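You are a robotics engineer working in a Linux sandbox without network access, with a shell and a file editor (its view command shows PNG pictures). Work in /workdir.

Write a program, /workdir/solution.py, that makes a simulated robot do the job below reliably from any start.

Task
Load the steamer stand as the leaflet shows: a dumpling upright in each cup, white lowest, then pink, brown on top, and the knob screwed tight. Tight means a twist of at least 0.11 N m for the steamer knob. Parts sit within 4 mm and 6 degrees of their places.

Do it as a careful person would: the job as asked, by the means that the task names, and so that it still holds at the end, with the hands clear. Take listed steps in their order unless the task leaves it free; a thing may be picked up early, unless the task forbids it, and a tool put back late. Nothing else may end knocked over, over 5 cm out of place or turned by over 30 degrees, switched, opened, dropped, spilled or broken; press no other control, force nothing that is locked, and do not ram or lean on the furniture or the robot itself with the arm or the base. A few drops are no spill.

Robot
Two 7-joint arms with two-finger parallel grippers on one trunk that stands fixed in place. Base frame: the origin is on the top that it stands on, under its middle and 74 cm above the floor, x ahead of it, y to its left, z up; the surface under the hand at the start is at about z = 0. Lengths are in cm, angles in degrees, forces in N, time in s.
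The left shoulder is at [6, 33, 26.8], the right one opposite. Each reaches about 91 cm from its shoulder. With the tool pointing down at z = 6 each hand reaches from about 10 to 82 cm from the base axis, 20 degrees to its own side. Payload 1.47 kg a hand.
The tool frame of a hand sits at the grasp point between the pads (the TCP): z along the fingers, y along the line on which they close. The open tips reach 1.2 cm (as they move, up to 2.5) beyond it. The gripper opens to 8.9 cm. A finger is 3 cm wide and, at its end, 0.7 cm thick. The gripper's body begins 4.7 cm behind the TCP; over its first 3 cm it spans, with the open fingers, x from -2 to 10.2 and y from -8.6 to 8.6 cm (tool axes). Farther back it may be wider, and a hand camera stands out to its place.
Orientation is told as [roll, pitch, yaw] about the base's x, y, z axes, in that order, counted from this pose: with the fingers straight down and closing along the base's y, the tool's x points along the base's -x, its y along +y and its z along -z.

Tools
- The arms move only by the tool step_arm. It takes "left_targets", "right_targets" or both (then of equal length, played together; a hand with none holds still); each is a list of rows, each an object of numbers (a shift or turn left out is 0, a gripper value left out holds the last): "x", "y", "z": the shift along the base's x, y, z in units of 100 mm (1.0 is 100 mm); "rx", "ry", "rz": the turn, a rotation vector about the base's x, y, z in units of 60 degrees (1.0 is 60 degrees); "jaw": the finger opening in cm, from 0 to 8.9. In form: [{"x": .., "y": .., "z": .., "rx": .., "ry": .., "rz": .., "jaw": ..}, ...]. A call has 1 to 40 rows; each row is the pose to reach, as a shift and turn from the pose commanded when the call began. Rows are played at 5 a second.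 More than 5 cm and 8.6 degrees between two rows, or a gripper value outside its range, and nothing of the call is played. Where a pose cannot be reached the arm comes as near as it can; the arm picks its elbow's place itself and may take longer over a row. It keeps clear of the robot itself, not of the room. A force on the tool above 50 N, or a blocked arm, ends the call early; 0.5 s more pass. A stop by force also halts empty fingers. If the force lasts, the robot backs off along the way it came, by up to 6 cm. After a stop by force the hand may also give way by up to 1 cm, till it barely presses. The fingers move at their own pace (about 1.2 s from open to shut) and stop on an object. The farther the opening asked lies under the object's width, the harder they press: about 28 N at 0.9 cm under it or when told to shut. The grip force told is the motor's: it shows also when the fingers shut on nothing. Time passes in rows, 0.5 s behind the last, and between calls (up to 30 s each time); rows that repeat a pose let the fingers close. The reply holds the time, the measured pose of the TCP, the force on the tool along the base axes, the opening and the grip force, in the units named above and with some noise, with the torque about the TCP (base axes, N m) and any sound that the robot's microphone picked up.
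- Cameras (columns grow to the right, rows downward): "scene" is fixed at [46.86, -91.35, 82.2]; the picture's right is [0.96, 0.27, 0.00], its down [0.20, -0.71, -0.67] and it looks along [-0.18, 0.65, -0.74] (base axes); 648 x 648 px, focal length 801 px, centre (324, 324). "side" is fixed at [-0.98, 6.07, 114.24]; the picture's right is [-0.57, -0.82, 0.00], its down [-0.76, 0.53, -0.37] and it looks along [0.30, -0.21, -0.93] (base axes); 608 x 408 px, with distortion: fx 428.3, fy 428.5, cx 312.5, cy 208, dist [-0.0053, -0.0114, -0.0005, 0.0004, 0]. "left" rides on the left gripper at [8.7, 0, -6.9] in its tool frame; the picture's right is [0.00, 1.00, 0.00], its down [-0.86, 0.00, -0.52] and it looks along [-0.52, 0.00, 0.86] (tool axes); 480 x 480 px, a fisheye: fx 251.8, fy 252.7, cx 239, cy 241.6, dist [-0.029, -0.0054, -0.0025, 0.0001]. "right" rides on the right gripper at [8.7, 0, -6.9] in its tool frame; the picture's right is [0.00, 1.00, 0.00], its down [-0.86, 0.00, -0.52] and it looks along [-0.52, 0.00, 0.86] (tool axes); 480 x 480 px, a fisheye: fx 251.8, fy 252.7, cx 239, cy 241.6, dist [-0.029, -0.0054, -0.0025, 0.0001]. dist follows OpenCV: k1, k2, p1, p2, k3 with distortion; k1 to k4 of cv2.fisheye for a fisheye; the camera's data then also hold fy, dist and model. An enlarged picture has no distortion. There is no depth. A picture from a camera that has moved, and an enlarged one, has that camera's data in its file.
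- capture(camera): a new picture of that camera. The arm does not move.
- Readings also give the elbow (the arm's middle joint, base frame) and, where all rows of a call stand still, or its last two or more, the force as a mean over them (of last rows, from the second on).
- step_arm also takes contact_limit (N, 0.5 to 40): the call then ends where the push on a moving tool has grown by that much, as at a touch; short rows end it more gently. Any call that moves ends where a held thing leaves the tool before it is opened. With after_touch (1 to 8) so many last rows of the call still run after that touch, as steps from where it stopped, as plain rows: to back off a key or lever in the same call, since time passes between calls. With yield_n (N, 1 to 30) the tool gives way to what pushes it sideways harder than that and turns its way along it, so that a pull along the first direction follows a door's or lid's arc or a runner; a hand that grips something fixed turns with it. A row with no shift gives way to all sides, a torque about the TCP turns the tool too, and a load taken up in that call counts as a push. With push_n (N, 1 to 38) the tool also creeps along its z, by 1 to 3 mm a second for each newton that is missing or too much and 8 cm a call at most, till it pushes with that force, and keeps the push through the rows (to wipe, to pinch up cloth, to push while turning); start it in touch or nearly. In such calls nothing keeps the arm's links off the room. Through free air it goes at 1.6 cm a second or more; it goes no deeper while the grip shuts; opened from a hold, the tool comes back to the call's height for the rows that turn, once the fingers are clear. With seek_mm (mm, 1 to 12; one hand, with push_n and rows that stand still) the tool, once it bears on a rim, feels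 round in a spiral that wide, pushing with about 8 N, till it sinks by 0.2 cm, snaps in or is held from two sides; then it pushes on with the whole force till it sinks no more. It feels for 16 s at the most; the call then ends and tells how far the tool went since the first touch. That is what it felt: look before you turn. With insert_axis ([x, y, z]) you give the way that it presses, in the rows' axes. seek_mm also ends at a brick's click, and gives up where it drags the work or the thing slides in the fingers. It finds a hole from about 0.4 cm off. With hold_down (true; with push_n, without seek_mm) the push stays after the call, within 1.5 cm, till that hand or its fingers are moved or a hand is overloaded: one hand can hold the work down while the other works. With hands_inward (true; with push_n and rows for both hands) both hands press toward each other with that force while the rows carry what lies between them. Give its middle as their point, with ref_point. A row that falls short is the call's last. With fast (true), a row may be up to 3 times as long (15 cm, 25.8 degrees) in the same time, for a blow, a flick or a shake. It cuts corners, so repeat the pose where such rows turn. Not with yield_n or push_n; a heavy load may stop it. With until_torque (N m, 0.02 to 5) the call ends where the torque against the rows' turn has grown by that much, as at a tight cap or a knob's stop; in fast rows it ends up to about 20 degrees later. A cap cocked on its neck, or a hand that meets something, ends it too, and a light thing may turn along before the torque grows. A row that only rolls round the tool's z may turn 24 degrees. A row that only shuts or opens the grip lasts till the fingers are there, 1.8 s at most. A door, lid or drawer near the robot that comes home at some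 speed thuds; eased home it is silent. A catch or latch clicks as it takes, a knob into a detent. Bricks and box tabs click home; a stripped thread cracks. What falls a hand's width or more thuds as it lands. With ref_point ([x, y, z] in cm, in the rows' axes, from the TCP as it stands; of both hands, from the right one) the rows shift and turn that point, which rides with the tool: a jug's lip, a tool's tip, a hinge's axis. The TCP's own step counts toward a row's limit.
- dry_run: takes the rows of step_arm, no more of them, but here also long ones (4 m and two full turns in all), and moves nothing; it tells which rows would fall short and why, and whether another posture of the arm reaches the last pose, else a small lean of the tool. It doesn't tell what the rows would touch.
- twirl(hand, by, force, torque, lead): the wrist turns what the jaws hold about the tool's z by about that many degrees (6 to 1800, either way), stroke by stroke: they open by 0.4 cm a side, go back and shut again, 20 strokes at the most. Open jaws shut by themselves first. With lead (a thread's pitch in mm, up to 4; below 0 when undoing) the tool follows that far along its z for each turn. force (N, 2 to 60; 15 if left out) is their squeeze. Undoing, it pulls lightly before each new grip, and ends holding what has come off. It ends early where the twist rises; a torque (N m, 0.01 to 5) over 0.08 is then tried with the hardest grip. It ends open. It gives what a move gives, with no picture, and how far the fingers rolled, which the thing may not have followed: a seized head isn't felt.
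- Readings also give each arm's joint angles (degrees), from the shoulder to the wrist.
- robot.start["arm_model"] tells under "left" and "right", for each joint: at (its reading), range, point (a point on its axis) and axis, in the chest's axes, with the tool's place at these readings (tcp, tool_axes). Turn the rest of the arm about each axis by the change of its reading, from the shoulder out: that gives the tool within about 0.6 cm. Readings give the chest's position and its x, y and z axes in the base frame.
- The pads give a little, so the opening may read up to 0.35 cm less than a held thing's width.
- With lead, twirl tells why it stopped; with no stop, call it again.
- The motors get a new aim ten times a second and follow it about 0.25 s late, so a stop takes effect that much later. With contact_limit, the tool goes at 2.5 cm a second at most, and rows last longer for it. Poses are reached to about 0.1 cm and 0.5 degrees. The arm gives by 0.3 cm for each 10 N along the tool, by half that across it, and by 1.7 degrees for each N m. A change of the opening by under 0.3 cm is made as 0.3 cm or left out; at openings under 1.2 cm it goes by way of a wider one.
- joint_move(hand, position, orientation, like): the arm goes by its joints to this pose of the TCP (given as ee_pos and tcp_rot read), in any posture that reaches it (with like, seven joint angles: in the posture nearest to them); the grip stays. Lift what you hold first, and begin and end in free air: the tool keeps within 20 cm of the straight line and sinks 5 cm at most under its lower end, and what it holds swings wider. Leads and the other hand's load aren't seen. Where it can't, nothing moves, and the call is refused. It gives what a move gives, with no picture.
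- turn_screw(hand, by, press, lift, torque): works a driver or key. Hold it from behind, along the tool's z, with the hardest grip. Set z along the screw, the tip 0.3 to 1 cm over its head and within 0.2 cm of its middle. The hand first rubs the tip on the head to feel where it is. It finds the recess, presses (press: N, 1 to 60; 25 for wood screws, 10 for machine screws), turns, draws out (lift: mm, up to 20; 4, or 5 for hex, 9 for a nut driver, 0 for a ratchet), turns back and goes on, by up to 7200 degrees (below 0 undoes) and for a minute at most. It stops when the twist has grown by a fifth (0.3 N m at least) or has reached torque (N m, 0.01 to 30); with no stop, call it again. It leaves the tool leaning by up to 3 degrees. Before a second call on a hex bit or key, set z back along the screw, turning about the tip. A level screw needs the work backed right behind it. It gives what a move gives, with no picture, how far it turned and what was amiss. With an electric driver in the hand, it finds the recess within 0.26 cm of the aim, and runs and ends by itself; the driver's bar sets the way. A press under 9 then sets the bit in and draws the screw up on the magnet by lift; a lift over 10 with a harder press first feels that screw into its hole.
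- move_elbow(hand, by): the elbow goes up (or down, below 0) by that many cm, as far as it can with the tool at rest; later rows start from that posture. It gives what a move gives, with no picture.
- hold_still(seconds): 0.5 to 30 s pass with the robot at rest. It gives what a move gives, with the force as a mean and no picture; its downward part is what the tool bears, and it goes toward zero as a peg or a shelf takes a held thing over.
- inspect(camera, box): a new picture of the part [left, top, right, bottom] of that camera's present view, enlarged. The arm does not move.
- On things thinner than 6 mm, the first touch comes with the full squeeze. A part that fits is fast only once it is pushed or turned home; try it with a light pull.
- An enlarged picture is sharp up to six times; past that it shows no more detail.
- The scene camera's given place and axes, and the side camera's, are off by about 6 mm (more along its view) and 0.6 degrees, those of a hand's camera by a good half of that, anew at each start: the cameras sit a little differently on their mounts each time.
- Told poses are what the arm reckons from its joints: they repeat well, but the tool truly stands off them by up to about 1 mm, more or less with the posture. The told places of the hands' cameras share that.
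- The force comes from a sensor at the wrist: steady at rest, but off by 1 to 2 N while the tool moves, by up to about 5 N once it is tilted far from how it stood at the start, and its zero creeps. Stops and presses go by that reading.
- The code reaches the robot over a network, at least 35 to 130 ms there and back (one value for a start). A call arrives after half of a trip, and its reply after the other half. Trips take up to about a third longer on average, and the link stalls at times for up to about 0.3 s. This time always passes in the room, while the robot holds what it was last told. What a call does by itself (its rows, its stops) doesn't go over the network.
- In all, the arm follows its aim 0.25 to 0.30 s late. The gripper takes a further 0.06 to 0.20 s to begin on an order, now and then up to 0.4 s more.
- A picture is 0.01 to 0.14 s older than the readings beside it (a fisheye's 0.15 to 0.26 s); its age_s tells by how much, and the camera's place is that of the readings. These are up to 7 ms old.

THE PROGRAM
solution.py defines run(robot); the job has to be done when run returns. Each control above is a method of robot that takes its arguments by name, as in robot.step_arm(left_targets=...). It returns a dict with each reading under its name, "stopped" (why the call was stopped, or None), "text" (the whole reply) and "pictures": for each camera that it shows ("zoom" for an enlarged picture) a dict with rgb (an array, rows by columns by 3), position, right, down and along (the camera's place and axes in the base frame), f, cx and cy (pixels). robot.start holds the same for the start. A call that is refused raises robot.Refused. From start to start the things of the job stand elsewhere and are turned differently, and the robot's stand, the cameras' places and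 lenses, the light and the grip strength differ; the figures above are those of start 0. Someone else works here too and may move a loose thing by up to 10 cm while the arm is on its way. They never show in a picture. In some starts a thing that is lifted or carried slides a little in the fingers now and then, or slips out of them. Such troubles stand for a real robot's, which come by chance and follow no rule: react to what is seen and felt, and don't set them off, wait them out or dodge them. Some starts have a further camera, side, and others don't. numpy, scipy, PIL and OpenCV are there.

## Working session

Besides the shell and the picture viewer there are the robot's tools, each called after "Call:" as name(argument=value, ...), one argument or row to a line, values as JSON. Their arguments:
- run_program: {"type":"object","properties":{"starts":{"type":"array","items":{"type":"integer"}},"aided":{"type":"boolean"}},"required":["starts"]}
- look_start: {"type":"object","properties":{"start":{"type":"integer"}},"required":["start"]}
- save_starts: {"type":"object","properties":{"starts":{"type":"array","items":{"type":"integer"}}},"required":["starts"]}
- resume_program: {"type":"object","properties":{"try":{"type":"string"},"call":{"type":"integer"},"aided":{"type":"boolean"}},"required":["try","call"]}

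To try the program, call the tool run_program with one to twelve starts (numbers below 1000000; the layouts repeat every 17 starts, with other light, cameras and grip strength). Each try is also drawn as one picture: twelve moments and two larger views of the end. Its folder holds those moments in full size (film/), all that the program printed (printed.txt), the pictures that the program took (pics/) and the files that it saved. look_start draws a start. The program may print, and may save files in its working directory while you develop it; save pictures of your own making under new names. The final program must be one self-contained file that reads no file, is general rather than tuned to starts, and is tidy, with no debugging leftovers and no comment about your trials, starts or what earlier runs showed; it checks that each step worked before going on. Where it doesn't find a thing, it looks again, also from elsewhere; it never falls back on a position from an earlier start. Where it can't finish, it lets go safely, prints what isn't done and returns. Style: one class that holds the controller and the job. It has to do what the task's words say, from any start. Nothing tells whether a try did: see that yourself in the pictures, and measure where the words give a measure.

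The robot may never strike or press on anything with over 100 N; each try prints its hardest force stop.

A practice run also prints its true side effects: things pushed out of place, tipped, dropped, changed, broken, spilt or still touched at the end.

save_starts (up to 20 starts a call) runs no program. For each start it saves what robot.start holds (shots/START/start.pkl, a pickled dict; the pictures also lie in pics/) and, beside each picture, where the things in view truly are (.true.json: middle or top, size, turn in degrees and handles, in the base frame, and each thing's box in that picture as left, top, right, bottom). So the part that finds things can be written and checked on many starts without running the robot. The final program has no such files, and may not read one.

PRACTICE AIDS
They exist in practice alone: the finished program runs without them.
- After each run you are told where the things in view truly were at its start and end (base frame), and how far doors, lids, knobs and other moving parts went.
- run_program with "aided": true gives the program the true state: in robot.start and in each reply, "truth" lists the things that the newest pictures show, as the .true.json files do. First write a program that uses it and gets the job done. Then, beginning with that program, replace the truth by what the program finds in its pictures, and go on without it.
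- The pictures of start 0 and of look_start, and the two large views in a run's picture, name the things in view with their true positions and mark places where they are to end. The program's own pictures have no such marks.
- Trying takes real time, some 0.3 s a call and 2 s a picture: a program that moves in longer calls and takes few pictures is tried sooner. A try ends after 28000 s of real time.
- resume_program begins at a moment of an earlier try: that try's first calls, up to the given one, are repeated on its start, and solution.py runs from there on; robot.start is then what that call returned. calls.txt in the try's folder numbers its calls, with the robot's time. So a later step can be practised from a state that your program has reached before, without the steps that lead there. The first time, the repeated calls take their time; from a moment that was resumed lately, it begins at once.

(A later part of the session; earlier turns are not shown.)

```bash
cd /workdir; ls; ls src dev; wc -l src/*; cat dev/build.sh
```

```text
dev
pics
runs
shots
solution.py
src
src_old
start0
dev:
a1.py
a2.py
aid.py
base.py
build.sh
dbg.py
e1.py
e10.py
e11.py
e12.py
e13.py
e14.py
e15.py
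e16.py
e17.py
e18.py
e19.py
e2.py
e20.py
e21.py
e22.py
e3.py
e4.py
e5.py
e6.py
e7.py
e8.py
e9.py
fake.py
kin.py
lib.py
m1.png
m2.png
m3.png
montage.py
mount0.pkl
mount1.pkl
mount10.pkl
mount12.pkl
mount2.pkl
mount3.pkl
mount4.pkl
mount5.pkl
mount6.pkl
mount7.pkl
mount8.pkl
mount9.pkl
old_job.py
raw.py
replay.py
show.py
sub.py
t1.py
t10.py
t11.py
t12.py
t13.py
t14.py
t15.py
t16.py
t17.py
t18.py
t19.py
t2.py
t20.py
t21.py
t22.py
t3.py
t4.py
t5.py
t6.py
t7.py
t8.py
t9.py
v1.py
v10.py
v2.py
v3.py
v4.py
v5.py
v6.py
v7.py
v8.py
v9.py
vo.py
world.py
world0.pkl
world1.pkl
world10.pkl
world12.pkl
world2.pkl
world3.pkl
world4.pkl
world5.pkl
world6.pkl
world7.pkl
world8.pkl
world9.pkl
yaws.py

src:
10_head.py
20_vision.py
30_class.py
40_kin.py
50_plan.py
60_move.py
70_look.py
80_map.py
85_hand.py
90_job.py
  228 src/10_head.py
  194 src/20_vision.py
   24 src/30_class.py
  107 src/40_kin.py
  196 src/50_plan.py
   99 src/60_move.py
  219 src/70_look.py
  146 src/80_map.py
  187 src/85_hand.py
  409 src/90_job.py
 1809 total
#!/bin/bash
# usage: build.sh [dev scripts...]
cd /workdir; cat src/*.py "$@" > solution.py; python -m pyflakes solution.py 2>/dev/null; python -c "import ast;ast.parse(open('solution.py').read())"
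```

```bash
cd /workdir; cat src/10_head* src/30_class* src/90_job*
```

```text
"""Load the steamer stand: three plates, four dumplings on each, then the knob.

Lengths are in cm and angles in degrees, in the robot's base frame. The right arm does the work
and its hand camera does the looking; the left arm keeps out of the way.
"""
import cv2
import numpy as np
from scipy.optimize import least_squares
from scipy.spatial.transform import Rotation

UP = np.array([0.0, 0.0, 1.0])
TOOL_DOWN = np.diag([-1.0, 1.0, -1.0])

# The parts. Heights count from a part's foot; profiles are rows of (height, radius).
FOOT_RADIUS, FOOT_TOP, COLLAR_TOP, ROD_RADIUS, ROD_TOP = 6.2, 0.35, 1.2, 0.3, 16.2
PLATE_RADIUS, DECK, HUB_RADIUS, HUB_TOP = 7.8, 1.4, 0.9, 4.6
CUP_CIRCLE, CUP_RADIUS, CUP_FLOOR = 4.7, 2.7, 0.26
KNOB_SEAT = COLLAR_TOP + 3 * HUB_TOP
DUMPLING = np.array([(0.0, 1.13), (0.33, 1.56), (0.85, 1.74), (1.55, 1.73), (2.3, 1.32), (2.93, 0.58), (3.5, 0.08)])
KNOB = np.array([(0.0, 0.9), (0.55, 0.9), (0.97, 1.5), (2.2, 1.5), (2.6, 1.2)])
ROD_END = np.array([(0.0, 0.3), (1.03, 0.3), (1.2, 0.19)])
COLOURS = ("white", "pink", "brown")
COUNTS = {"plate": 3, "knob": 1, **{colour: 4 for colour in COLOURS}}
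PROFILES = {"knob": KNOB, "rod": ROD_END, **{colour: DUMPLING for colour in COLOURS}}
# Small things: the height of their middle, and the tilts that they lie at on a flat top when toppled.
MIDDLE, TOPPLED = 1.4, {"knob": (54, 90, 127, 180), **{colour: (137,) for colour in COLOURS}}
# The tilts from which things stand up by themselves.
RIGHTING = {"knob": 20, "plate": 20, **{colour: 42 for colour in COLOURS}}
# Finger openings: to come round a thing, to hold it, to let it go, and the range that it holds them at.
JAWS = {"plate": (3.6, 0.0, 3.2, (1.3, 2.1)), "stand": (3.0, 0.0, 3.0, (0.2, 1.0)), "knob": (4.4, 0.0, 4.0, (2.3, 3.4)),
        **{colour: (4.6, 2.55, 3.8, (2.4, 3.6)) for colour in COLOURS}}
# Sides to come from. A hub has eight flats: it keeps its turn in the fingers only on a flat or on a corner.
AZIMUTHS, HUB_AZIMUTHS = np.arange(0, 360, 10.0), np.arange(0, 360, 22.5)
# The turns at which a plate is looked for; it is the same again after a quarter turn.
ANY_YAW = np.arange(-45, 45, 3.0)
# Grips, best first: the hand's lean, a height on the thing's axis, the tool's x and z there, and a cost.
DUMPLING_GRIPS = [(tilt, height, 0.85, 2.45, cost) for tilt, height, cost in (
    (20, 0.85, 0), (14, 0.85, 0), (27, 0.85, 0.5), (33, 0.85, 1), (14, 1.1, 4))]
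GRIPS = {"plate": [(37, 4.05, -0.3, 1.0, 0)], "stand": [(25, ROD_TOP - 2.5, 0, 1.0, 0)],
         "knob": [(tilt, 1.0, 0, 2.45, tilt / 20) for tilt in (0, 12, 24, 33)], **{colour: DUMPLING_GRIPS for colour in COLOURS}}
# How far the hand can lean at the table: away from its camera, and toward it.
LEANS = (-62, -54, -44, -30, -15, 0, 15, 30, 37, 43)
# Where a toppled thing's middle is held, in the tool frame.
PINCH = np.array([0, 0, 1.95])
# How high over a cup's floor a dumpling is let go, and how far the opening fingers draw it toward the hand.
DROPS, DRAW = (0.5, 0.8, 1.05), 0.15
# Aims round the rod's end, the likeliest first: along the line of sight, and across it.
PECKS = sorted(((0.11 * i, 0.11 * j) for i in range(-2, 3) for j in range(-2, 3) if i * i + j * j <= 5),
               key=lambda aim: np.hypot(aim[0], 1.3 * aim[1]))
# The knob is run down in strokes, then tightened to a twist (N m) under a push (N) that keeps the stand still.
STROKE, TWIST, PUSH = 90.0, 0.22, 13.0
# How far the hand moves aside for each newton that it drags the knob with.
GIVE = 0.012

# Colours are logarithmic (brightness, red - green, yellow - blue) and count from the table's.
OPPONENT = np.array([[1, 1, 1], [4, -4, 0], [2, 2, -4]], np.float32).T / 3
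TONES = {"white": (0.13, -0.06, -0.1), "pink": (-0.33, 0.72, -0.06), "brown": (-0.8, 0.28, 0.14),
         "knob": (-0.8, -0.06, -0.2)}
# On a plate they count from its steel.
TINTS = {"steel": (0, 0, 0), "white": (0, 0.02, 0.058), "pink": (-0.5, 0.82, 0.12), "brown": (-0.9, 0.37, 0.34),
         "knob": (-1.1, 0, 0)}
TONE_SPREAD = np.array([0.3, 0.07, 0.05])

# The surroundings.
TRAY_HALF, TRAY_CORNER, TRAY_RIM, TRAY_FLOOR = np.array([14.0, 10.5]), 2.0, (1.0, 1.4), 0.4
LEAFLET_WIDTH, LEAFLET_RISE = 43.0, np.array([15.0, 0.0, 26.0])
COUNTER_TOP, COUNTER_SLAB, COUNTER_GAP = 16.7, 3.1, 2.0
MAST = [((-12, -3.5, 0), (8.5, 3.5, 12)), ((-60, -3, 0), (2.5, 3, 130))]
# The solid parts of an arm's base, as upright cylinders (ahead of its axis, radius, bottom, top).
PEDESTAL = np.array([(0, 6.4, -9, 3.3), (1.8, 6.4, 3.3, 8.9), (1.1, 6.0, 8.9, 20), (-7, 3.5, -9, 8)])
MAP_PITCH = 0.2
PARKED = np.array([-35.0, -30, 0, 120, 0, 90, 0])

# Arm links as rows of balls, with all joints at zero, from the shoulder:
# (link, first centre, last centre, first radius, last radius, count).
LINKS = [
    (0, (0, 0, -24), (0, 0, -13), 5.9, 5.8, 5),
    (0, (0, 0, -30), (0, 0, -30), 7.4, 7.4, 1),
    (0, (-7, 0, -22), (-7, 0, -22), 3.5, 3.5, 1),
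    (1, (0, 0, -10), (0, 0, 0), 4.8, 5.2, 4),
    (2, (0, 7.5, 0), (0, 7, 13), 5.0, 4.8, 4),
    (2, (0, 2, 13.5), (0, 0, 18), 5.0, 4.9, 2),
    (3, (0, 0, 21), (5.25, 0, 29.3), 4.9, 5.2, 3),
    (4, (5.25, -7, 29.3), (-2.5, -6, 39), 4.6, 4.6, 4),
    (4, (-2.5, -1, 41), (-2.5, 0, 46), 4.8, 4.6, 2),
    (5, (-2.5, 0, 49), (-2.5, -6, 56), 4.5, 3.6, 3),
    (5, (-2.5, -6.5, 59.5), (-2.5, -5.5, 63.55), 3.4, 4.2, 2),
    (6, (-2.5, 0, 63.55), (-10.1, 0, 62), 4.6, 4.8, 3),
    (6, (-10.1, 0, 65), (-10.1, 0, 71), 4.2, 4.0, 3),
]
# Hand body, side box, camera and its bracket as rows of balls in the tool frame.
HAND_BODY = [
    ((0.3, -3, -6.9), (0.3, 3, -6.9), 2.5, 2.5, 4),
    ((-1.5, -4, -5.3), (-1.5, 4, -5.3), 0.6, 0.6, 7),
    ((0.3, -2.3, -10), (0.3, 2.3, -10), 3.1, 3.1, 3),
    ((0, -1.4, -13.5), (0, 1.4, -13.5), 3.8, 3.8, 2),
    ((0, -4.3, -16.5), (0, -4.3, -16.5), 1.4, 1.4, 1),
    ((-4.9, -2, -8.8), (-4.9, 2, -8.8), 0.9, 0.9, 5),
    ((-4.7, -1.6, -11.1), (-4.7, 1.6, -11.1), 1.3, 1.3, 3),
    ((4.2, 0, -11.9), (7.4, 0, -9.7), 0.9, 0.9, 4),
    ((9.2, 0, -8.2), (9.2, 0, -8.2), 2.2, 2.2, 1),
]


def unit(v):
    v = np.asarray(v, float)
    return v / np.maximum(np.linalg.norm(v, axis=-1, keepdims=True), 1e-12)


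def turn(axis, degrees):
    """Rotation matrices about base axis 0, 1 or 2."""
    a = np.radians(np.asarray(degrees, float))
    i, j = (axis + 1) % 3, (axis + 2) % 3
    m = np.zeros(a.shape + (3, 3))
    m[..., axis, axis] = 1
    m[..., i, i] = m[..., j, j] = np.cos(a)
    m[..., j, i] = np.sin(a)
    m[..., i, j] = -np.sin(a)
    return m


def spun(vector):
    """Rotation matrix of a rotation vector."""
    return Rotation.from_rotvec(vector, degrees=True).as_matrix()


def heading(v):
    return np.degrees(np.arctan2(v[1], v[0]))


def tilt_of(rot):
    return np.degrees(np.arccos(np.clip(rot[..., 2, 2], -1, 1)))


def apart(a, b):
    """Distance of two points as seen from above."""
    return np.hypot(a[0] - b[0], a[1] - b[1])


def upright(kind, place):
    return dict(kind=kind, place=place, rot=np.eye(3))


def named(thing):
    return thing["kind"] + " dumpling" * (thing["kind"] in COLOURS)


def middle(thing):
    return thing["place"] + MIDDLE * thing["rot"][:, 2]


def toppled(thing):
    return bool(thing["kind"] in TOPPLED and tilt_of(thing["rot"]) > 20)


def propped(thing):
    """Whether a loose plate lies partly or wholly on something else."""
    return bool(thing["kind"] == "plate" and "tier" not in thing and (thing["place"][2] > 0.2 or tilt_of(thing["rot"]) > 0.1))


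def underside(kind, rot):
    """Height of a thing's lowest point, counted from its foot."""
    if kind not in PROFILES:
        return 0.0
    heights, radii = PROFILES[kind].T
    return (heights * rot[2, 2] - radii * np.hypot(*rot[:2, 2])).min()


def resting(kind, spot, rot):
    """The foot of a thing with these axes that rests on a spot, its middle above it."""
    return spot - MIDDLE * rot[:, 2] * [1, 1, 0] - underside(kind, rot) * UP


def spot_under(thing):
    return np.r_[middle(thing)[:2], thing["place"][2] + underside(thing["kind"], thing["rot"])]


def pivots(pivot, *turns):
    """Rows of shift and turn for turns (axis, degrees) about a point, which counts from a thing's foot."""
    return [np.r_[np.cross(pivot, axis * np.radians(size)), axis * size] for axis, size in turns]


def leaning(azimuth, tilt):
    """Tool pointing down, its camera toward azimuth, the hand leaning that way by tilt."""
    return turn(2, np.asarray(azimuth) - 180) @ turn(1, -np.asarray(tilt)) @ TOOL_DOWN


def wrap(angle, period=360.0):
    return (angle + period / 2) % period - period / 2


def ring(radius, angles, z=0.0):
    a = np.radians(np.asarray(angles, float))
    return np.stack([radius * np.cos(a), radius * np.sin(a), z + 0 * a], -1)


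def balls(first, last, r_first, r_last, count):
    return np.linspace([*first, r_first], [*last, r_last], count)


def outside(side, above):
    """Distance from a prism, given the distances beyond its side and beyond its ends."""
    return np.hypot(np.maximum(side, 0), np.maximum(above, 0)) + np.minimum(np.maximum(side, above), 0)


def crowding(gap, plenty):
    """Cost of a gap: none when it is plenty, forbidding when there is none."""
    return 2 * np.clip(1 - gap / plenty, 0, 1) ** 2 + 99 * (gap < 0)


def fingertip(opening):
    """How far the fingertips reach beyond the TCP at this opening."""
    return -3.0 + np.sqrt(5.5 ** 2 - (opening / 2 - 0.9) ** 2)


def hand_balls(opening):
    """Balls (x, y, z, radius) that cover the hand, in the tool frame."""
    tip, rows = fingertip(opening), [balls(*row) for row in HAND_BODY]
    for s in (-1, 1):
        pad, back = s * (opening / 2 + 0.35), s * (opening / 2 + 0.75)
        rows += [balls((-1.25, pad, tip - 0.35), (1.25, pad, tip - 0.35), 0.38, 0.38, 5),
                 balls((-1.25, pad, tip - 1.2), (-1.25, pad, tip - 3.5), 0.4, 0.4, 3),
                 balls((1.25, pad, tip - 1.2), (1.25, pad, tip - 3.5), 0.4, 0.4, 3),
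                 balls((0, back, tip - 1.5), (0, back, tip - 3.5), 0.8, 0.8, 3),
                 balls((0, back + s * 0.3, tip - 4.8), (0, back + s * 3.2, tip - 7.5), 1.4, 1.2, 3)]
    return np.vstack(rows)


class Setback(Exception):
    """A step did not work out; the job looks again and tries anew."""


class Steamer:
    """Controller of both arms, and the job.

    A thing is a dict of its kind, the place of its foot and its axes (rot). Those on the stand
    have a tier, and the one in the fingers has its foot and axes in the tool frame (in_hand).
    """

    def __init__(self, robot):
        self.robot, self.state, self.hand = robot, dict(robot.start), "right"
        self.rng = np.random.default_rng(0)
        self.arm = {hand: self.read_arm_model(hand) for hand in ("left", "right")}
        self.mount = np.zeros(6)
        self.wide = self.as_view(robot.start["pictures"][self.hand])
        self.things, self.plates, self.filled, self.tight = [], [], 0, False
        self.stand = self.held = self.tray = self.leaflet = self.border = None
        # Until the room is mapped, the hand keeps high and away from the far wall.
        self.blocks = MAST + [((73, -300, 0), (200, 300, 200)), ((48, -300, 44), (200, -63, 200)),
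                              ((60, -300, 0), (200, 300, 27))]
        self.clutter = 17.0


    # ------------------------------------------------------------------ the stack

    def top(self):
        return self.plates[-1] if self.plates else self.stand

    def stack(self):
        return [thing for thing in self.things if "tier" in thing]

    def stacked(self, kind):
        return [thing for thing in self.stack() if thing["kind"] == kind]

    def plate_seat(self, tier):
        return self.stand["place"] + (COLLAR_TOP + tier * HUB_TOP) * UP

    def seat(self, cup):
        return self.top()["place"] + self.top()["rot"] @ CUPS[cup]

    def measure_stack(self, view=None, yaws=(0,)):
        """Look at the top of the stack and bring the poses of all its parts up to date."""
        top = self.top()
        was = top["place"]
        if not self.measure(top, view, 0.8, yaws):
            raise Setback("the stand is not where it was")
        top["place"][2] = was[2]
        self.shift_stack(was, top["place"], 0, but=top)
        for thing in self.stack():
            if "cup" in thing and thing["tier"] == top["tier"]:
                thing["place"] = self.seat(thing["cup"])

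    def make_room(self):
        """Set the stand a little aside if a plate on it would meet the arm's base or a loose thing."""
        here = self.stand["place"]
        if self.elbow_room(here, self.stack() + self.loose("plate")) > PLATE_RADIUS + 0.6:
            return
        spots = here + grid((-4, 4.1), (-4, 4.1), 0.25).reshape(-1, 3)
        shifts = np.linalg.norm(spots - here, axis=1)
        merit = np.minimum(self.elbow_room(spots, self.stack()), PLATE_RADIUS + 1.4) - 0.3 * shifts - 99 * (shifts > 4)
        aside = spots[merit.argmax()] - here
        (rots, offset, _), opening = self.grips("stand")[0], JAWS["stand"][0]
        self.set_jaw(opening)
        way = self.hover(self.stations(here, offset, rots, 6 * UP + aside / 2, opening, "stand", [self.stand]))
        self.measure_stack()
        self.glide(self.stand["place"] - way["rot"] @ offset + 5 * UP, way["rot"])
        self.close_on(self.stand, way)
        start = self.pose(self.hand)[0]
        self.shift(0.3 * UP)
        self.shift(aside, pace=0.4, contact_limit=8)
        self.shift(-0.3 * UP, rest=1)
        self.shift_stack(self.stand["place"], self.stand["place"] + self.pose(self.hand)[0] - start, 0)
        self.set_jaw(opening)
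        self.shift(6 * UP, rest=2)
        self.measure_stack()

    def walled_in(self, thing):
        """Whether the stack, as it grows, will keep the hand from a small thing before that thing's turn comes."""
        tier = COLOURS.index(thing["kind"]) if thing["kind"] in COLOURS else len(COLOURS) - 1
        if tier < len(self.plates) or apart(thing["place"], self.stand["place"]) > 20:
            return False
        if toppled(thing):
            return True
        foot, present = self.plate_seat(tier), self.things
        self.things = [thing, self.stand, upright("plate", foot)] + [
            upright(COLOURS[tier], foot + cup) for cup in ring(CUP_CIRCLE, range(0, 360, 45), CUP_FLOOR)]
        ways_then = self.approaches(thing, 0.0)
        self.things = present
        return not ways_then and bool(self.approaches(thing, -0.35))

    def carry_off(self):
        """Set small things on the free table if they lie on a plate, or where the stack is to grow."""
        for thing in [thing for thing in self.things if thing["kind"] in PROFILES and "tier" not in thing]:
            spot = spot_under(thing)
            on_plate = any(apart(spot, plate["place"]) < PLATE_RADIUS and spot[2] >= plate["place"][2]
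                           for plate in self.loose("plate") + self.plates[-1:])
            in_the_way = not self.plates and apart(spot, self.stand["place"]) < PLATE_RADIUS + 2.3
            if on_plate or in_the_way or self.walled_in(thing):
< truncated lines 329-363 >
..._) = ROD_TOP + 1.0 - seat, self.grips("plate")[0]
        facing = heading(self.plates[0]["rot"][:, 0]) if self.plates else self.best_facing()
        onto = self.stations(self.stand["place"] + seat * UP, offset, turn(2, facing) @ rots, rise * UP, JAWS["plate"][2], "plate")

        def plan(plate, slack):
            ways = []
            for way in self.approaches(plate, slack):
                costs = [last["cost"] for last in onto
                         if abs(wrap(heading((last["rot"] @ way["rot"].T @ plate["rot"])[:, 0]) - facing, 90)) <= 5]
                if costs:
                    ways.append(dict(way, cost=way["cost"] + min(costs)))
            return ways

        plate = self.fetch(list(filter(propped, self.loose("plate"))) or self.loose("plate"), plan)
        self.hover(self.carrying(self.stand["place"] + seat * UP, rise, facing + np.arange(0, 360, 90)))
        for _ in range(3):
            view = self.capture()
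            self.check_held(view)
            self.measure_stack(view)
            if apart(plate["place"], self.stand["place"]) < 0.15:
                break
            self.hold_at(self.stand["place"] + (ROD_TOP + 0.7) * UP, facing, rest=3)
        self.thread_on(self.stand["place"], ROD_TOP - 0.65, facing)
        for _ in range(4):
            self.shift((seat - 0.3 - self.held_pose()[0][2]) * UP, pace=0.5, contact_limit=5)
            self.note("down", plate, self.held_pose()[0])
            if self.held_pose()[0][2] < seat + 0.25:
                break
            self.check_held()
        else:
            raise Setback("the plate does not slide down the rod")
        self.let_go(self.stand["place"] + seat * UP)
        plate["tier"] = len(self.plates)
        self.plates.append(plate)
        self.shift(rise * UP, rest=2)
        self.measure_stack(yaws=ANY_YAW)
        self.true_up()

    def true_up(self):
        """Turn the top plate by its hub until its cups lie over those of the lowest plate."""
        plate = self.top()
        for _ in range(0 if self.stacked("knob") else 3):
            skew = wrap(heading(self.plates[0]["rot"][:, 0]) - heading(plate["rot"][:, 0]), 90)
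            ways = self.approaches(plate) if abs(skew) > 2.5 else []
            if not ways:
                return
            self.set_jaw(JAWS["plate"][0])
            way = self.hover(ways)
            self.measure_stack()
            self.close_on(plate, way)
            self.take_hold(plate)
            self.hold_at(plate["place"], heading(plate["rot"][:, 0]) + np.clip(skew, -25, 25), twist=3, rest=1, contact_limit=8)
            self.let_go(plate["place"])
            self.shift(way["rise"], rest=2)
            self.measure_stack(yaws=ANY_YAW)

    # ------------------------------------------------------------------ dumplings

    def ways_into(self, seat, offset, rots, colour, skip=(), slack=-0.35):
        """Ways to bring a dumpling into a cup; where the fingers have no room there, they let go a little higher."""
        for drop in DROPS:
            ways = self.stations(seat + drop * UP, offset, rots, (ROD_TOP + 0.5 - seat[2]) * UP, JAWS[colour][2], colour, skip, slack)
            if ways:
                return [dict(way, drop=drop * UP, cost=way["cost"] + 12 * (drop - DROPS[0])) for way in ways]
        return []

    def add_dumpling(self, colour, cup):
        """Set a dumpling upright in a cup of the top plate."""
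        def plan(dumpling, slack):
            def onward(rots, offset):
                ways = self.ways_into(self.seat(cup), offset, rots, colour, [dumpling])
                return ways[0]["cost"] if ways else 99

            return self.approaches(dumpling, slack, onward)

        dumpling = self.fetch(self.loose(colour), plan)
        offset, rot = dumpling["in_hand"]
        way = self.hover(self.ways_into(self.seat(cup), offset, turn(2, AZIMUTHS) @ rot.T, colour, slack=-0.5))
        self.measure_stack()
        self.hold_at(self.seat(cup) + 4 * UP, rest=2)
        self.check_held()
        self.measure_stack(self.capture())
        aim = self.seat(cup) + DRAW * np.cross(self.pose(self.hand)[1][:, 1], UP)
        self.hold_at(aim + 2 * UP)
        self.hold_at(aim + way["drop"], pace=0.4, rest=1, contact_limit=4)
        self.note("lowered", dumpling, self.seat(cup), self.held_pose()[0])
        self.let_go(self.seat(cup))
        dumpling.update(tier=self.top()["tier"], cup=cup)
        self.shift(4 * UP, pace=1.0)
        self.shift(way["rise"] - 4 * UP, rest=2)
        view = self.enlarge(self.top()["place"] + 2 * UP, PLATE_RADIUS + 0.8)
        self.measure_stack(view)
        if not self.measure(dumpling, view, 0.4) or toppled(dumpling):
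            del dumpling["tier"], dumpling["cup"]
            raise Setback("a %s dumpling does not stand in its cup" % colour)
        self.note("placed", dumpling, self.seat(cup))

    def review(self, plate):
        """See from above what lies on a plate; only what stands well in a cup of its own tier counts as loaded."""
        self.go_and_look(plate["place"], ROD_TOP + 19, -20, -3)
        self.settle()
        view, tier = self.enlarge(plate["place"] + 2 * UP, PLATE_RADIUS + 1), plate.get("tier")
        if tier is not None:
            self.measure_stack(view, ANY_YAW)
        elif not self.measure(plate, view, 1.5, (-3, 0, 3)):
            self.things = [thing for thing in self.things if thing is not plate]
            return
        self.things = [thing for thing in self.things if thing["kind"] not in PROFILES
                       or apart(thing["place"], plate["place"]) > PLATE_RADIUS or thing.get("tier", tier) != tier]
        steel = tone_at(view, plate["place"] + BRIDGES @ plate["rot"].T)
        for k, spot in enumerate(plate["place"] + np.vstack([CUPS, ring(5.4, [45, 135, 225, 315], DECK)]) @ plate["rot"].T):
            thing = upright(likeness(tone_at(view, spot + PATCH) - steel, TINTS)[0], spot)
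            self.note("tint", thing["kind"], tone_at(view, spot + PATCH) - steel)
            if (self.missing(thing["kind"]) and self.measure(thing, view, 0.9 if k < 4 else 1.6)
                    and all(np.linalg.norm(middle(thing) - middle(other)) > 2.5 for other in self.things)):
                self.things.append(thing)
                if (k < 4 and tier is not None and thing["kind"] == COLOURS[tier] and not toppled(thing)
                        and apart(thing["place"], spot) < 0.32):
                    thing.update(tier=tier, cup=k)
                self.note("reviewed", thing, spot)

    def fill(self, colour):
        """Bring the top plate to where it has a dumpling standing well in each cup."""
        for _ in range(3):
            self.carry_off()
            for cup in sorted({0, 1, 2, 3} - {thing["cup"] for thing in self.stacked(colour)}):
                self.add_dumpling(colour, cup)
            self.true_up()
            self.review(self.top())
            if len(self.stacked(colour)) == 4:
                return
        raise Setback("the %s dumplings do not stay in their cups" % colour)

    # ------------------------------------------------------------------ the knob

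    def add_knob(self):
        """Set the knob on the end of the rod."""
        knob, rise = self.fetch(self.loose("knob"), self.approaches), 4.0
        self.hover(self.carrying(self.stand["place"] + KNOB_SEAT * UP, rise))
        self.check_held()
        self.measure_stack(self.capture())
        self.hold_at(self.stand["place"] + (KNOB_SEAT + rise - 0.2) * UP, rest=3)
        self.check_held()
        self.thread_on(self.measure_rod(), ROD_TOP - 0.38)
        self.let_go(knob["place"])
        knob["tier"] = len(self.plates)
        self.shift(rise * UP, rest=2)

    def stroking(self, knob):
        """Ways to come straight down on the knob that leave room for a stroke."""
        hand, opening, ways = self.hand, JAWS["knob"][0], []
        tool, (rots, offset, _) = hand_balls(opening), self.grips("knob")[0]
        for way in self.stations(knob["place"], offset, rots, 4 * UP, opening, "knob", [knob]):
            q = way["low"] + np.outer(np.linspace(0, STROKE, 7), np.eye(7)[6])
            p = self.arm_balls(hand, q, tool)[0][:, -len(tool):]
            gap = np.minimum(self.arm_gap(hand, q, tool), (self.gap_to_room(p) - tool[:, 3]).min(1) - 1)
            cost = way["cost"] + (crowding(gap, 2.5) + self.awkwardness(hand, q) + 99 * (self.joint_room(hand, q) < 0)).max()
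            if cost < 20:
                ways.append(dict(way, cost=cost))
        return ways

    def measure_knob(self, knob):
        """Bring the pose of the knob on the rod up to date; it is about as high as it was."""
        view = self.enlarge(knob["place"] + UP, 2.6)
        foot, _, support = self.fit(knob, [view], np.diag([0.1, 0.1, 0.5, 0, 0, 0])[:3], 0.5)
        self.note("measure", dict(knob, place=foot), view, support)
        if support < 0.45:
            del knob["tier"]
            raise Setback("the knob is not on the rod")
        knob["place"] = foot

    def screw_down(self, knob):
        """Run the knob down the thread stroke by stroke, then tighten it."""
        self.set_jaw(JAWS["knob"][0])
        way = self.hover(self.stroking(knob))
        self.measure_stack()
        snug = False
        for stroke in range(48):
            if stroke % 4 == 0 or snug:
                if stroke:
                    self.measure_stack(self.capture())
                knob["place"] = np.r_[self.stand["place"][:2], knob["place"][2]]
                self.measure_knob(knob)
            self.close_on(knob, way)
            if snug and knob["place"][2] < KNOB_SEAT + 0.22 and self.tighten():
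                break
            snug = self.step(self.rows(-0.03 * UP, -STROKE * UP, twist=9, rest=1), until_torque=0.1)
            self.note("stroke", knob, stroke)
            drag = self.force()
            self.set_jaw(JAWS["knob"][2])
            # A hand that turns off the rod's axis drags the stand: it gives way for the next stroke.
            way["offset"] = way["offset"] - GIVE * ((drag - self.force()) * [1, 1, 0]) @ way["rot"]
            self.glide(knob["place"] - way["rot"] @ way["offset"], way["rot"], twist=20, rest=1)
        else:
            raise Setback("the knob does not come tight")
        self.tight = True
        self.set_jaw(JAWS["knob"][0])
        self.step(self.rows(6.5 * UP, rest=2))

    def tighten(self):
        """Turn the gripped knob in small steps while pushing the stand down; True once the twist is reached."""
        slack, twists = self.state[self.hand + "_ft_torque"][2], []
        self.step([{}] * 8, push_n=PUSH, hold_down=True)
        while len(twists) < 20:
            self.step(self.rows(0 * UP, -3 * UP, rest=2))
            twists.append(self.state[self.hand + "_ft_torque"][2] - slack)
            if len(twists) > 1 and min(twists[-2:]) > TWIST:
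                self.note("tight", np.array(twists))
                return True
        self.note("not tight", np.array(twists))
        return False

    # ------------------------------------------------------------------ the job

    def get_bearings(self, scatter):
        """Map the table; the first time, also map the room and calibrate the camera."""
        self.travel("left", PARKED)
        views, first = self.survey(scatter), self.border is None
        if first:
            self.map_room(views)
            self.map_things(views)
            self.clutter = 9.0
            self.calibrate()
            self.map_room(views)
        self.map_things(views)
        if first:
            self.fence_off()
        for plate in self.loose("plate") + self.plates[-1:]:
            if not first or any(map(self.missing, COUNTS)):
                self.review(plate)

    def load(self):
        """Do what is left of the job, in its order."""
        for tier, colour in enumerate(COLOURS):
            if len(self.plates) == tier:
                self.carry_off()
                self.make_room()
                self.carry_off()
                self.add_plate()
                if any(map(self.missing, COUNTS)):
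                    self.get_bearings(3.0)
            if len(self.plates) == tier + 1 and self.filled == tier:
                self.fill(colour)
                self.filled += 1
        if self.loose("knob"):
            self.carry_off()
            self.add_knob()
        elif not self.stacked("knob"):
            # It may have left the fingers on the rod's end; screwing it down begins with a look at that.
            self.things.append(dict(upright("knob", self.stand["place"] + (ROD_TOP - 0.55) * UP), tier=3))
        if not self.tight:
            self.screw_down(self.stacked("knob")[0])
        self.fill(COLOURS[-1])

    def back_off(self):
        """Get the hand clear and empty."""
        self.settle()
        if self.held is not None and ("tier" in self.held or not self.gripping(self.held["kind"])):
            self.things = [thing for thing in self.things if thing is not self.held or "tier" in thing]
            self.held = None
        if self.held is None:
            self.set_jaw(min(self.opening(self.hand) + 0.9, 8.9))
        place = self.pose(self.hand)[0]
        height = ROD_TOP + 6 if self.stand and apart(place, self.stand["place"]) < 11 else 11
        if place[2] < height:
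            self.step(self.rows((height - place[2]) * UP, pace=1.0))
        if self.held is not None:
            self.put_down()

    def undone(self):
        """The steps that are not done, in words."""
        steps = [step for tier, colour in enumerate(COLOURS)
                 for step, done in (("plate %d" % (tier + 1), tier < len(self.plates)),
                                    ("the %s dumplings" % colour, len(self.stacked(colour)) == 4)) if not done]
        return steps + ["the knob"] * (not self.tight)

    def work(self):
        """Try the job until it is done, or until several tries in a row have brought it no further."""
        troubles, stalled, reached = (Setback, self.robot.Refused, ValueError), 0, -1
        while stalled < 7:
            try:
                if reached >= 0:
                    self.back_off()
                self.get_bearings(min(2.0 * stalled, 6))
                self.load()
                break
            except troubles as trouble:
                print("Setback: %s." % trouble)
            stalled = 1 if len(self.stack()) > reached else stalled + 1
            reached = max(reached, len(self.stack()))
        else:
            try:
                self.back_off()
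            except troubles:
                if self.held is not None:
                    self.step(self.rows(-self.pose(self.hand)[0][2] * UP, pace=0.5), contact_limit=3)
                    self.set_jaw(JAWS[self.held["kind"]][0])
                    self.step(self.rows(10 * UP))
        print("Not done: %s." % ", ".join(self.undone()) if self.undone() else "The steamer stand is loaded and its knob is tight.")
```

```bash
cd /workdir; sed -n 68,115p src/90_job.py; cat src/70_look.py
```

```text
    def carry_off(self):
        """Set small things on the free table if they lie on a plate, or where the stack is to grow."""
        for thing in [thing for thing in self.things if thing["kind"] in PROFILES and "tier" not in thing]:
            spot = spot_under(thing)
            on_plate = any(apart(spot, plate["place"]) < PLATE_RADIUS and spot[2] >= plate["place"][2]
                           for plate in self.loose("plate") + self.plates[-1:])
            in_the_way = not self.plates and apart(spot, self.stand["place"]) < PLATE_RADIUS + 2.3
            if on_plate or in_the_way or self.walled_in(thing):
                self.fetch([thing], self.approaches)
                self.put_down()

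    # ------------------------------------------------------------------ plates

    def best_facing(self):
        """The yaw of the plates that lets the hand get to all four cups most easily."""
        def effort(yaw):
            costs = []
            for foot in self.plate_seat(0), self.plate_seat(2):
                for cup in ring(CUP_CIRCLE, yaw + np.arange(0, 360, 90), CUP_FLOOR):
                    ways = next(filter(None, (self.ways_into(foot + cup, offset, rots, COLOURS[0])
                                              for rots, offset, _ in self.grips(COLOURS[0]))), [dict(cost=40)])
                    costs.append(ways[0]["cost"])
            return np.linalg.norm(costs)

        return min(range(0, 90, 15), key=effort)

    def thread_on(self, axis, home, yaw=None):
        """Lower the held thing over the rod's end until its foot is below home; where it butts, try a little aside."""
        across = unit(self.pose(self.hand)[1][:, 1] * [1, 1, 0])
        for deeper, aside in PECKS:
            self.hold_at(axis + deeper * np.cross(across, UP) + aside * across + (ROD_TOP + 0.35) * UP, yaw, rest=3)
            self.shift(-1.3 * UP, pace=0.1, contact_limit=5)
            self.check_held()
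            self.note("peck", self.held, deeper, aside, self.held["place"])
            if self.held["place"][2] < home:
                return
            self.shift((ROD_TOP + 0.35 - self.held["place"][2]) * UP)
        raise Setback("the %s does not go onto the rod" % named(self.held))

    def add_plate(self):
        """Thread a plate onto the rod, its cups over those of the lowest plate, and lower it to its seat."""
        seat = COLLAR_TOP + len(self.plates) * HUB_TOP
        rise, (rots, offset, _) = ROD_TOP + 1.0 - seat, self.grips("plate")[0]
        facing = heading(self.plates[0]["rot"][:, 0]) if self.plates else self.best_facing()
        onto = self.stations(self.stand["place"] + seat * UP, offset, turn(2, facing) @ rots, rise * UP, JAWS["plate"][2], "plate")

        def plan(plate, slack):
    # ------------------------------------------------------------------ pictures

    def as_view(self, picture):
        """A picture of the working hand's camera with its corrected pose and its edges."""
        told = np.array([picture["right"], picture["down"], picture["along"]])
        view = dict(told=(np.array(picture["position"]), Rotation.from_matrix(told).as_matrix()),
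                    focal=np.array([picture["f"], picture.get("fy", picture["f"])]),
                    centre=np.array([picture["cx"], picture["cy"]]), fisheye=picture.get("dist"),
                    rgb=picture["rgb"], tool=self.pose(self.hand), opening=self.opening(self.hand),
                    joints={hand: self.joints(hand) for hand in self.arm}, **edge_field(tones(picture["rgb"])))
        return self.corrected(view, self.mount)

    @staticmethod
    def corrected(view, mount):
        """The view with its told pose shifted and turned by mount, in the camera's axes."""
        place, axes = view["told"]
        return dict(view, place=place + mount[:3] @ axes, axes=spun(mount[3:]) @ axes)

    def camera_at(self, place, rot):
        """The wide view that the working hand's camera has with the tool at this pose."""
        was, faced = self.wide["tool"]
        told, axes = self.wide["told"]
        carry = rot @ faced.T
        return self.corrected(dict(self.wide, told=(place + carry @ (told - was), axes @ carry.T)), self.mount)

    def capture(self):
        return self.as_view(self.call("capture", camera=self.hand)["pictures"][self.hand])

    def enlarge(self, centre, radius):
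        """A picture of a ball's worth of the scene, enlarged unless it is wide already."""
        view = self.camera_at(*self.pose(self.hand))
        sideways = np.linalg.svd([centre - view["place"]])[2][1:]
        pixels = project(view, centre + ring(radius, np.arange(0, 360, 30))[:, :2] @ sideways)
        half = max(np.ptp(pixels, axis=0).max() / 2, 30)
        if half > 135:
            return self.capture()
        middle = np.clip((pixels.min(0) + pixels.max(0)) / 2, half, np.array(view["rgb"].shape[1::-1]) - half)
        box = [int(round(v)) for v in (*(middle - half), *(middle + half))]
        return self.as_view(self.call("inspect", camera=self.hand, box=box)["pictures"]["zoom"])

    def go_and_look(self, spot, height, tilt, back=0.0, azimuths=range(0, 360, 15)):
        """Bring the camera to a height over spot, back cm aside, with the hand leaning by tilt."""
        rots = leaning(np.array(azimuths), tilt)
        was, faced = self.wide["tool"]
        eyes = np.r_[spot[:2], 0] + ring(back, azimuths, height)
        _, q = self.postures(self.hand, eyes - rots @ (faced.T @ (self.wide["told"][0] - was)), rots)
        self.travel_to_any(self.hand, q)

    def unhidden(self, view, points, things):
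        """Which points the view shows past the robot, the room and these things."""
        cover = [body_balls(thing["kind"], thing["place"], thing["rot"]) for thing in things]
        for hand, q in view["joints"].items():
            centres, radii, _ = self.arm_balls(hand, q, hand_balls(view["opening"] if hand == self.hand else 8.9))
            cover.append(np.c_[centres[0], radii])
        cover = np.vstack(cover) - [*view["place"], 0]
        cover = cover[np.linalg.norm(cover[:, :3], axis=1) > cover[:, 3] + 1.5]
        away, sight = np.linalg.norm(cover[:, :3], axis=1), unit(points - view["place"])
        along, length = sight @ cover[:, :3].T, np.linalg.norm(points - view["place"], axis=-1, keepdims=True)
        hit = (along > 0) & (along < length) & (away ** 2 - along ** 2 < (cover[:, 3] + 0.02 * away) ** 2)
        way = points[..., None, :] - sight[..., None, :] * np.minimum(np.arange(0, 25, 4.0), length)[..., None]
        return ~hit.any(-1) & (self.gap_to_room(way).min(-1) > -0.5) & in_picture(view, points)

    # ------------------------------------------------------------------ measuring

    def fit(self, thing, views, freedom, reach, shape=np.eye(3), calibrate=False):
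        """Fit a thing's outline to the edges in views: its foot, its axes and the mean agreement.

        The rows of freedom are the likely shifts and turns, about its foot; shape squashes it.
        With calibrate, the camera's place on its mount is fitted too.
        """
        others = [other for other in self.things if other is not thing and other["kind"] != "stand"
                  and (other["kind"] != "plate" or other["place"][2] > thing["place"][2] + 0.2)]
        loose = np.array([0.4, 0.4, 0.7, 0.4, 0.4, 0.4] if calibrate else [])
        x = np.zeros(len(loose) + len(freedom))

        def unpack(x):
            change = x[len(loose):] @ np.array(freedom)
            mount = self.mount + x[:6] * loose if calibrate else self.mount
            foot, rot = thing["place"] + change[:3], spun(change[3:]) @ thing["rot"]
            seen = [self.corrected(view, mount) for view in views]
            return mount, foot, rot, [(view, *outline(thing["kind"], foot, rot @ shape, view["place"])) for view in seen]

        def misfit(x):
            off = np.concatenate([((project(view, points) - pixels) * normals).sum(1) for (view, points, _), (pixels, normals, _)
                                  in zip(unpack(x)[3], edges)]) * 3 / reach
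            return np.r_[weights * np.sign(off) * np.sqrt(np.log1p(off ** 2)), x * 0.7]

        while reach > 0.1:
            edges = [nearest_edges(*shown, reach) for shown in unpack(x)[3]]
            visible = np.concatenate([self.unhidden(view, points, others) for view, points, _ in unpack(x)[3]])
            weights = visible * np.concatenate([weight for *_, weight in edges])
            x = least_squares(misfit, x, method="lm", diff_step=1e-4, max_nfev=150).x
            reach *= 0.7
        self.mount, foot, rot, shown = unpack(x)
        support = np.concatenate([near_agreement(*seen) for seen in shown])
        return foot, rot, (support * visible).sum() / max(visible.sum(), 0.25 * len(visible))

    @staticmethod
    def search(kind, view, poses, shifts, shape=np.eye(3)):
        """Of these poses (foot, axes), each moved by these shifts, the one whose outline suits the view best."""
        best, shifts = (-9, *poses[0]), shifts.reshape(-1, 1, 3)
        for foot, rot in poses:
            points, tangents = outline(kind, foot, rot @ shape, view["place"])
            keep = in_picture(view, points)
            if keep.any():
                score = agreement(view, points[keep] + shifts, tangents[keep]).mean(1)
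                if score.max() > best[0]:
                    best = score.max(), foot + shifts[score.argmax(), 0], rot
        return best[1:]

    def settled(self, thing, view, reach, rots):
        """The pose (foot, axes, agreement) of a thing at rest near its place, turned about as one of rots."""
        kind, before, spot = thing["kind"], dict(thing), spot_under(thing)
        thing["place"], thing["rot"] = self.search(kind, view, [(resting(kind, spot, rot), rot) for rot in rots],
                                                   grid((-reach, reach + 0.01), (-reach, reach + 0.01), 0.1))
        axis, freedom = thing["rot"][:, 2], list(np.diag([0.5, 0.5, 0.02, 0, 0, 10])[[0, 1, 2, 5][:4 if kind == "plate" else 2]])
        if 20 < tilt_of(thing["rot"]) < 170:
            freedom += [np.r_[0.1 * UP, 0, 0, 0]] + pivots(MIDDLE * axis, (UP, 15), (unit(np.cross(axis, UP)), 6))
        found = self.fit(thing, [view], np.diag([0.5, 0.5, 0.3, 2, 2, 5]) if propped(before) else freedom, 0.3)
        thing.update(before)
        return found

    def askew(self, plate, view, reach):
        """The pose (foot, axes, agreement) of a plate near its place that may lie at any height and tilt."""
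        before, shifts = dict(plate), grid((-reach - 1, reach + 1), (-reach - 1, reach + 1), 0.15)
        foot, _ = self.search("rim", view, [(np.r_[plate["place"][:2], lift], np.eye(3)) for lift in np.arange(0, 5, 0.5)], shifts)
        found = []
        for rot in turn(2, np.arange(0, 90, 10)):
            plate.update(place=foot, rot=rot)
            found.append(self.fit(plate, [view], np.diag([1, 1, 2, 15, 15, 15]), 1.0))
        plate.update(before)
        return max(found, key=lambda pose: pose[2])

    def measure(self, thing, view=None, reach=1.0, yaws=(0,)):
        """Look at a thing at rest and bring its pose up to date; False if it is not there."""
        kind = thing["kind"]
        view = view or self.enlarge(middle(thing), {"plate": PLATE_RADIUS, "stand": FOOT_RADIUS}.get(kind, 2.2) + reach)
        foot, rot, support = self.settled(thing, view, reach, [np.eye(3)] if kind in PROFILES else turn(2, yaws) @ thing["rot"])
        self.note("measure", dict(thing, place=foot, rot=rot), view, support)
        if kind == "plate" and "tier" not in thing and support < 0.76:
            found = self.askew(thing, view, reach)
            self.note("askew", dict(thing, place=found[0], rot=found[1]), found[2])
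            if found[2] > max(support + 0.12, 0.6):
                foot, rot, support = found
        marks = marked(view, kind, foot, rot) if kind in MARKS else 1
        if marks < (0.7 if kind == "knob" else 0.45):
            lying = [self.settled(thing, view, reach, turn(2, sector + np.arange(0, 60, 15)) @ turn(1, tilt))
                     for tilt in TOPPLED[kind] + (110,) * self.in_cup(thing) for sector in range(0, 360 if tilt < 180 else 1, 60)]
            merits = [found[2] + marked(view, kind, *found[:2]) for found in lying]
            self.note("lying", dict(thing, place=lying[np.argmax(merits)][0], rot=lying[np.argmax(merits)][1]), lying[np.argmax(merits)][2], marks, max(merits))
            if max(merits) > support + marks:
                foot, rot, support = lying[np.argmax(merits)]
        if support >= 0.45:
            thing.update(place=foot, rot=rot)
        return support >= 0.45

    def measure_held(self, view=None):
        """Look at the thing in the fingers and bring its pose there up to date; False if it is not seen."""
        thing, (tool, axes) = self.held, self.pose(self.hand)
        kind, (foot, rot) = thing["kind"], self.held_pose()
        plate, across, level = kind == "plate", axes[:, 1], np.cross(axes[:, 1], UP)
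        view = view or self.enlarge(foot + MIDDLE * rot[:, 2], 9 if plate else 3.2)
        squash = max(1 - self.opening(self.hand) / 3.37, 0) * (kind in COLOURS)
        shape = np.eye(3) - squash * np.outer(across @ rot, across @ rot)
        shifts = [0.1 * across] + ([0.2 * level, 0.2 * UP] if plate else [0.3 * UP])
        turns = [(across, 3 if plate else 2)] + [(axes[:, 0], 0.5), (rot[:, 2], 3)] * plate
        pinch = tool + axes[:, 2] * 1.5 - foot
        freedom = [np.r_[shift, 0, 0, 0] for shift in shifts] + pivots(pinch, *turns)
        thing.update(place=foot, rot=rot)
        found = self.fit(thing, [view], freedom, 0.5, shape)
        if found[2] < 0.55:
            # It may have sagged, swung or spun between the fingers.
            swings = [spun(across * swing) @ spun(rot[:, 2] * spin) for swing in range(-21, 22, 3)
                      for spin in (range(-42, 43, 6) if plate else (0,))]
            thing["place"], thing["rot"] = self.search(kind, view, [(foot + pinch - swing @ pinch, swing @ rot) for swing in swings],
                                                       np.outer(np.arange(-1.8, 0.5, 0.1), UP), shape)
            found = max(found, self.fit(thing, [view], freedom, 0.5, shape), key=lambda found: found[2])
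        self.note("held", dict(thing, place=found[0], rot=found[1]), view, found[2])
        if found[2] >= 0.42:
            foot, rot = found[:2]
        thing.update(place=foot, rot=rot, in_hand=((foot - tool) @ axes, axes.T @ rot))
        return found[2] >= 0.42

    def measure_rod(self):
        """Where the end of the rod stands in the hub of the top plate, which leaves it some play."""
        rod = upright("rod", self.stand["place"] + KNOB_SEAT * UP)
        view = self.enlarge(rod["place"] + 0.6 * UP, 1.6)
        rod["place"] = self.search("rod", view, [(rod["place"], rod["rot"])], grid((-0.24, 0.25), (-0.24, 0.25), 0.03))[0]
        foot, _, support = self.fit(rod, [view], np.diag([0.05, 0.05, 0, 0, 0, 0])[:2], 0.11)
        self.note("rod", dict(rod, place=foot), view, support)
        return foot * [1, 1, 0] if support > 0.4 else self.stand["place"]

    def note(self, *what):
        pass

    def calibrate(self):
        """Find how the camera sits on its mount, from a plate seen from several sides."""
        plate = min(self.loose("plate"), key=lambda thing: apart(thing["place"], (34, -12)), default=None)
        if plate is None:
            raise Setback("no plate is in sight")
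        views, toward = [], heading(self.arm[self.hand]["points"][0] - plate["place"])
        for height, tilt, back, side, spread in ((26, -20, -3, 0, 180), (23, 0, 9, -110, 30), (23, 0, 9, 0, 30),
                                                 (23, 0, 9, 110, 30), (16, 35, 16, 0, 180)):
            try:
                self.go_and_look(plate["place"], height, tilt, back, toward + side + np.arange(-spread, spread + 1, 15))
            except Setback:
                continue
            self.settle()
            views.append(self.enlarge(plate["place"] + DECK * UP, PLATE_RADIUS + 1))
        if len(views) < 3:
            raise Setback("the camera cannot be brought round a plate")
        self.mount = np.zeros(6)
        plate["place"], plate["rot"], support = self.fit(plate, views, np.diag([1, 1, 0.01, 0, 0, 10])[[0, 1, 2, 5]], 1.1,
                                                         calibrate=True)
        self.note("calibrate", plate, views, support)
        if support < 0.5:
            self.mount = np.zeros(6)
            raise Setback("the plate did not stay still while the camera was calibrated")
```

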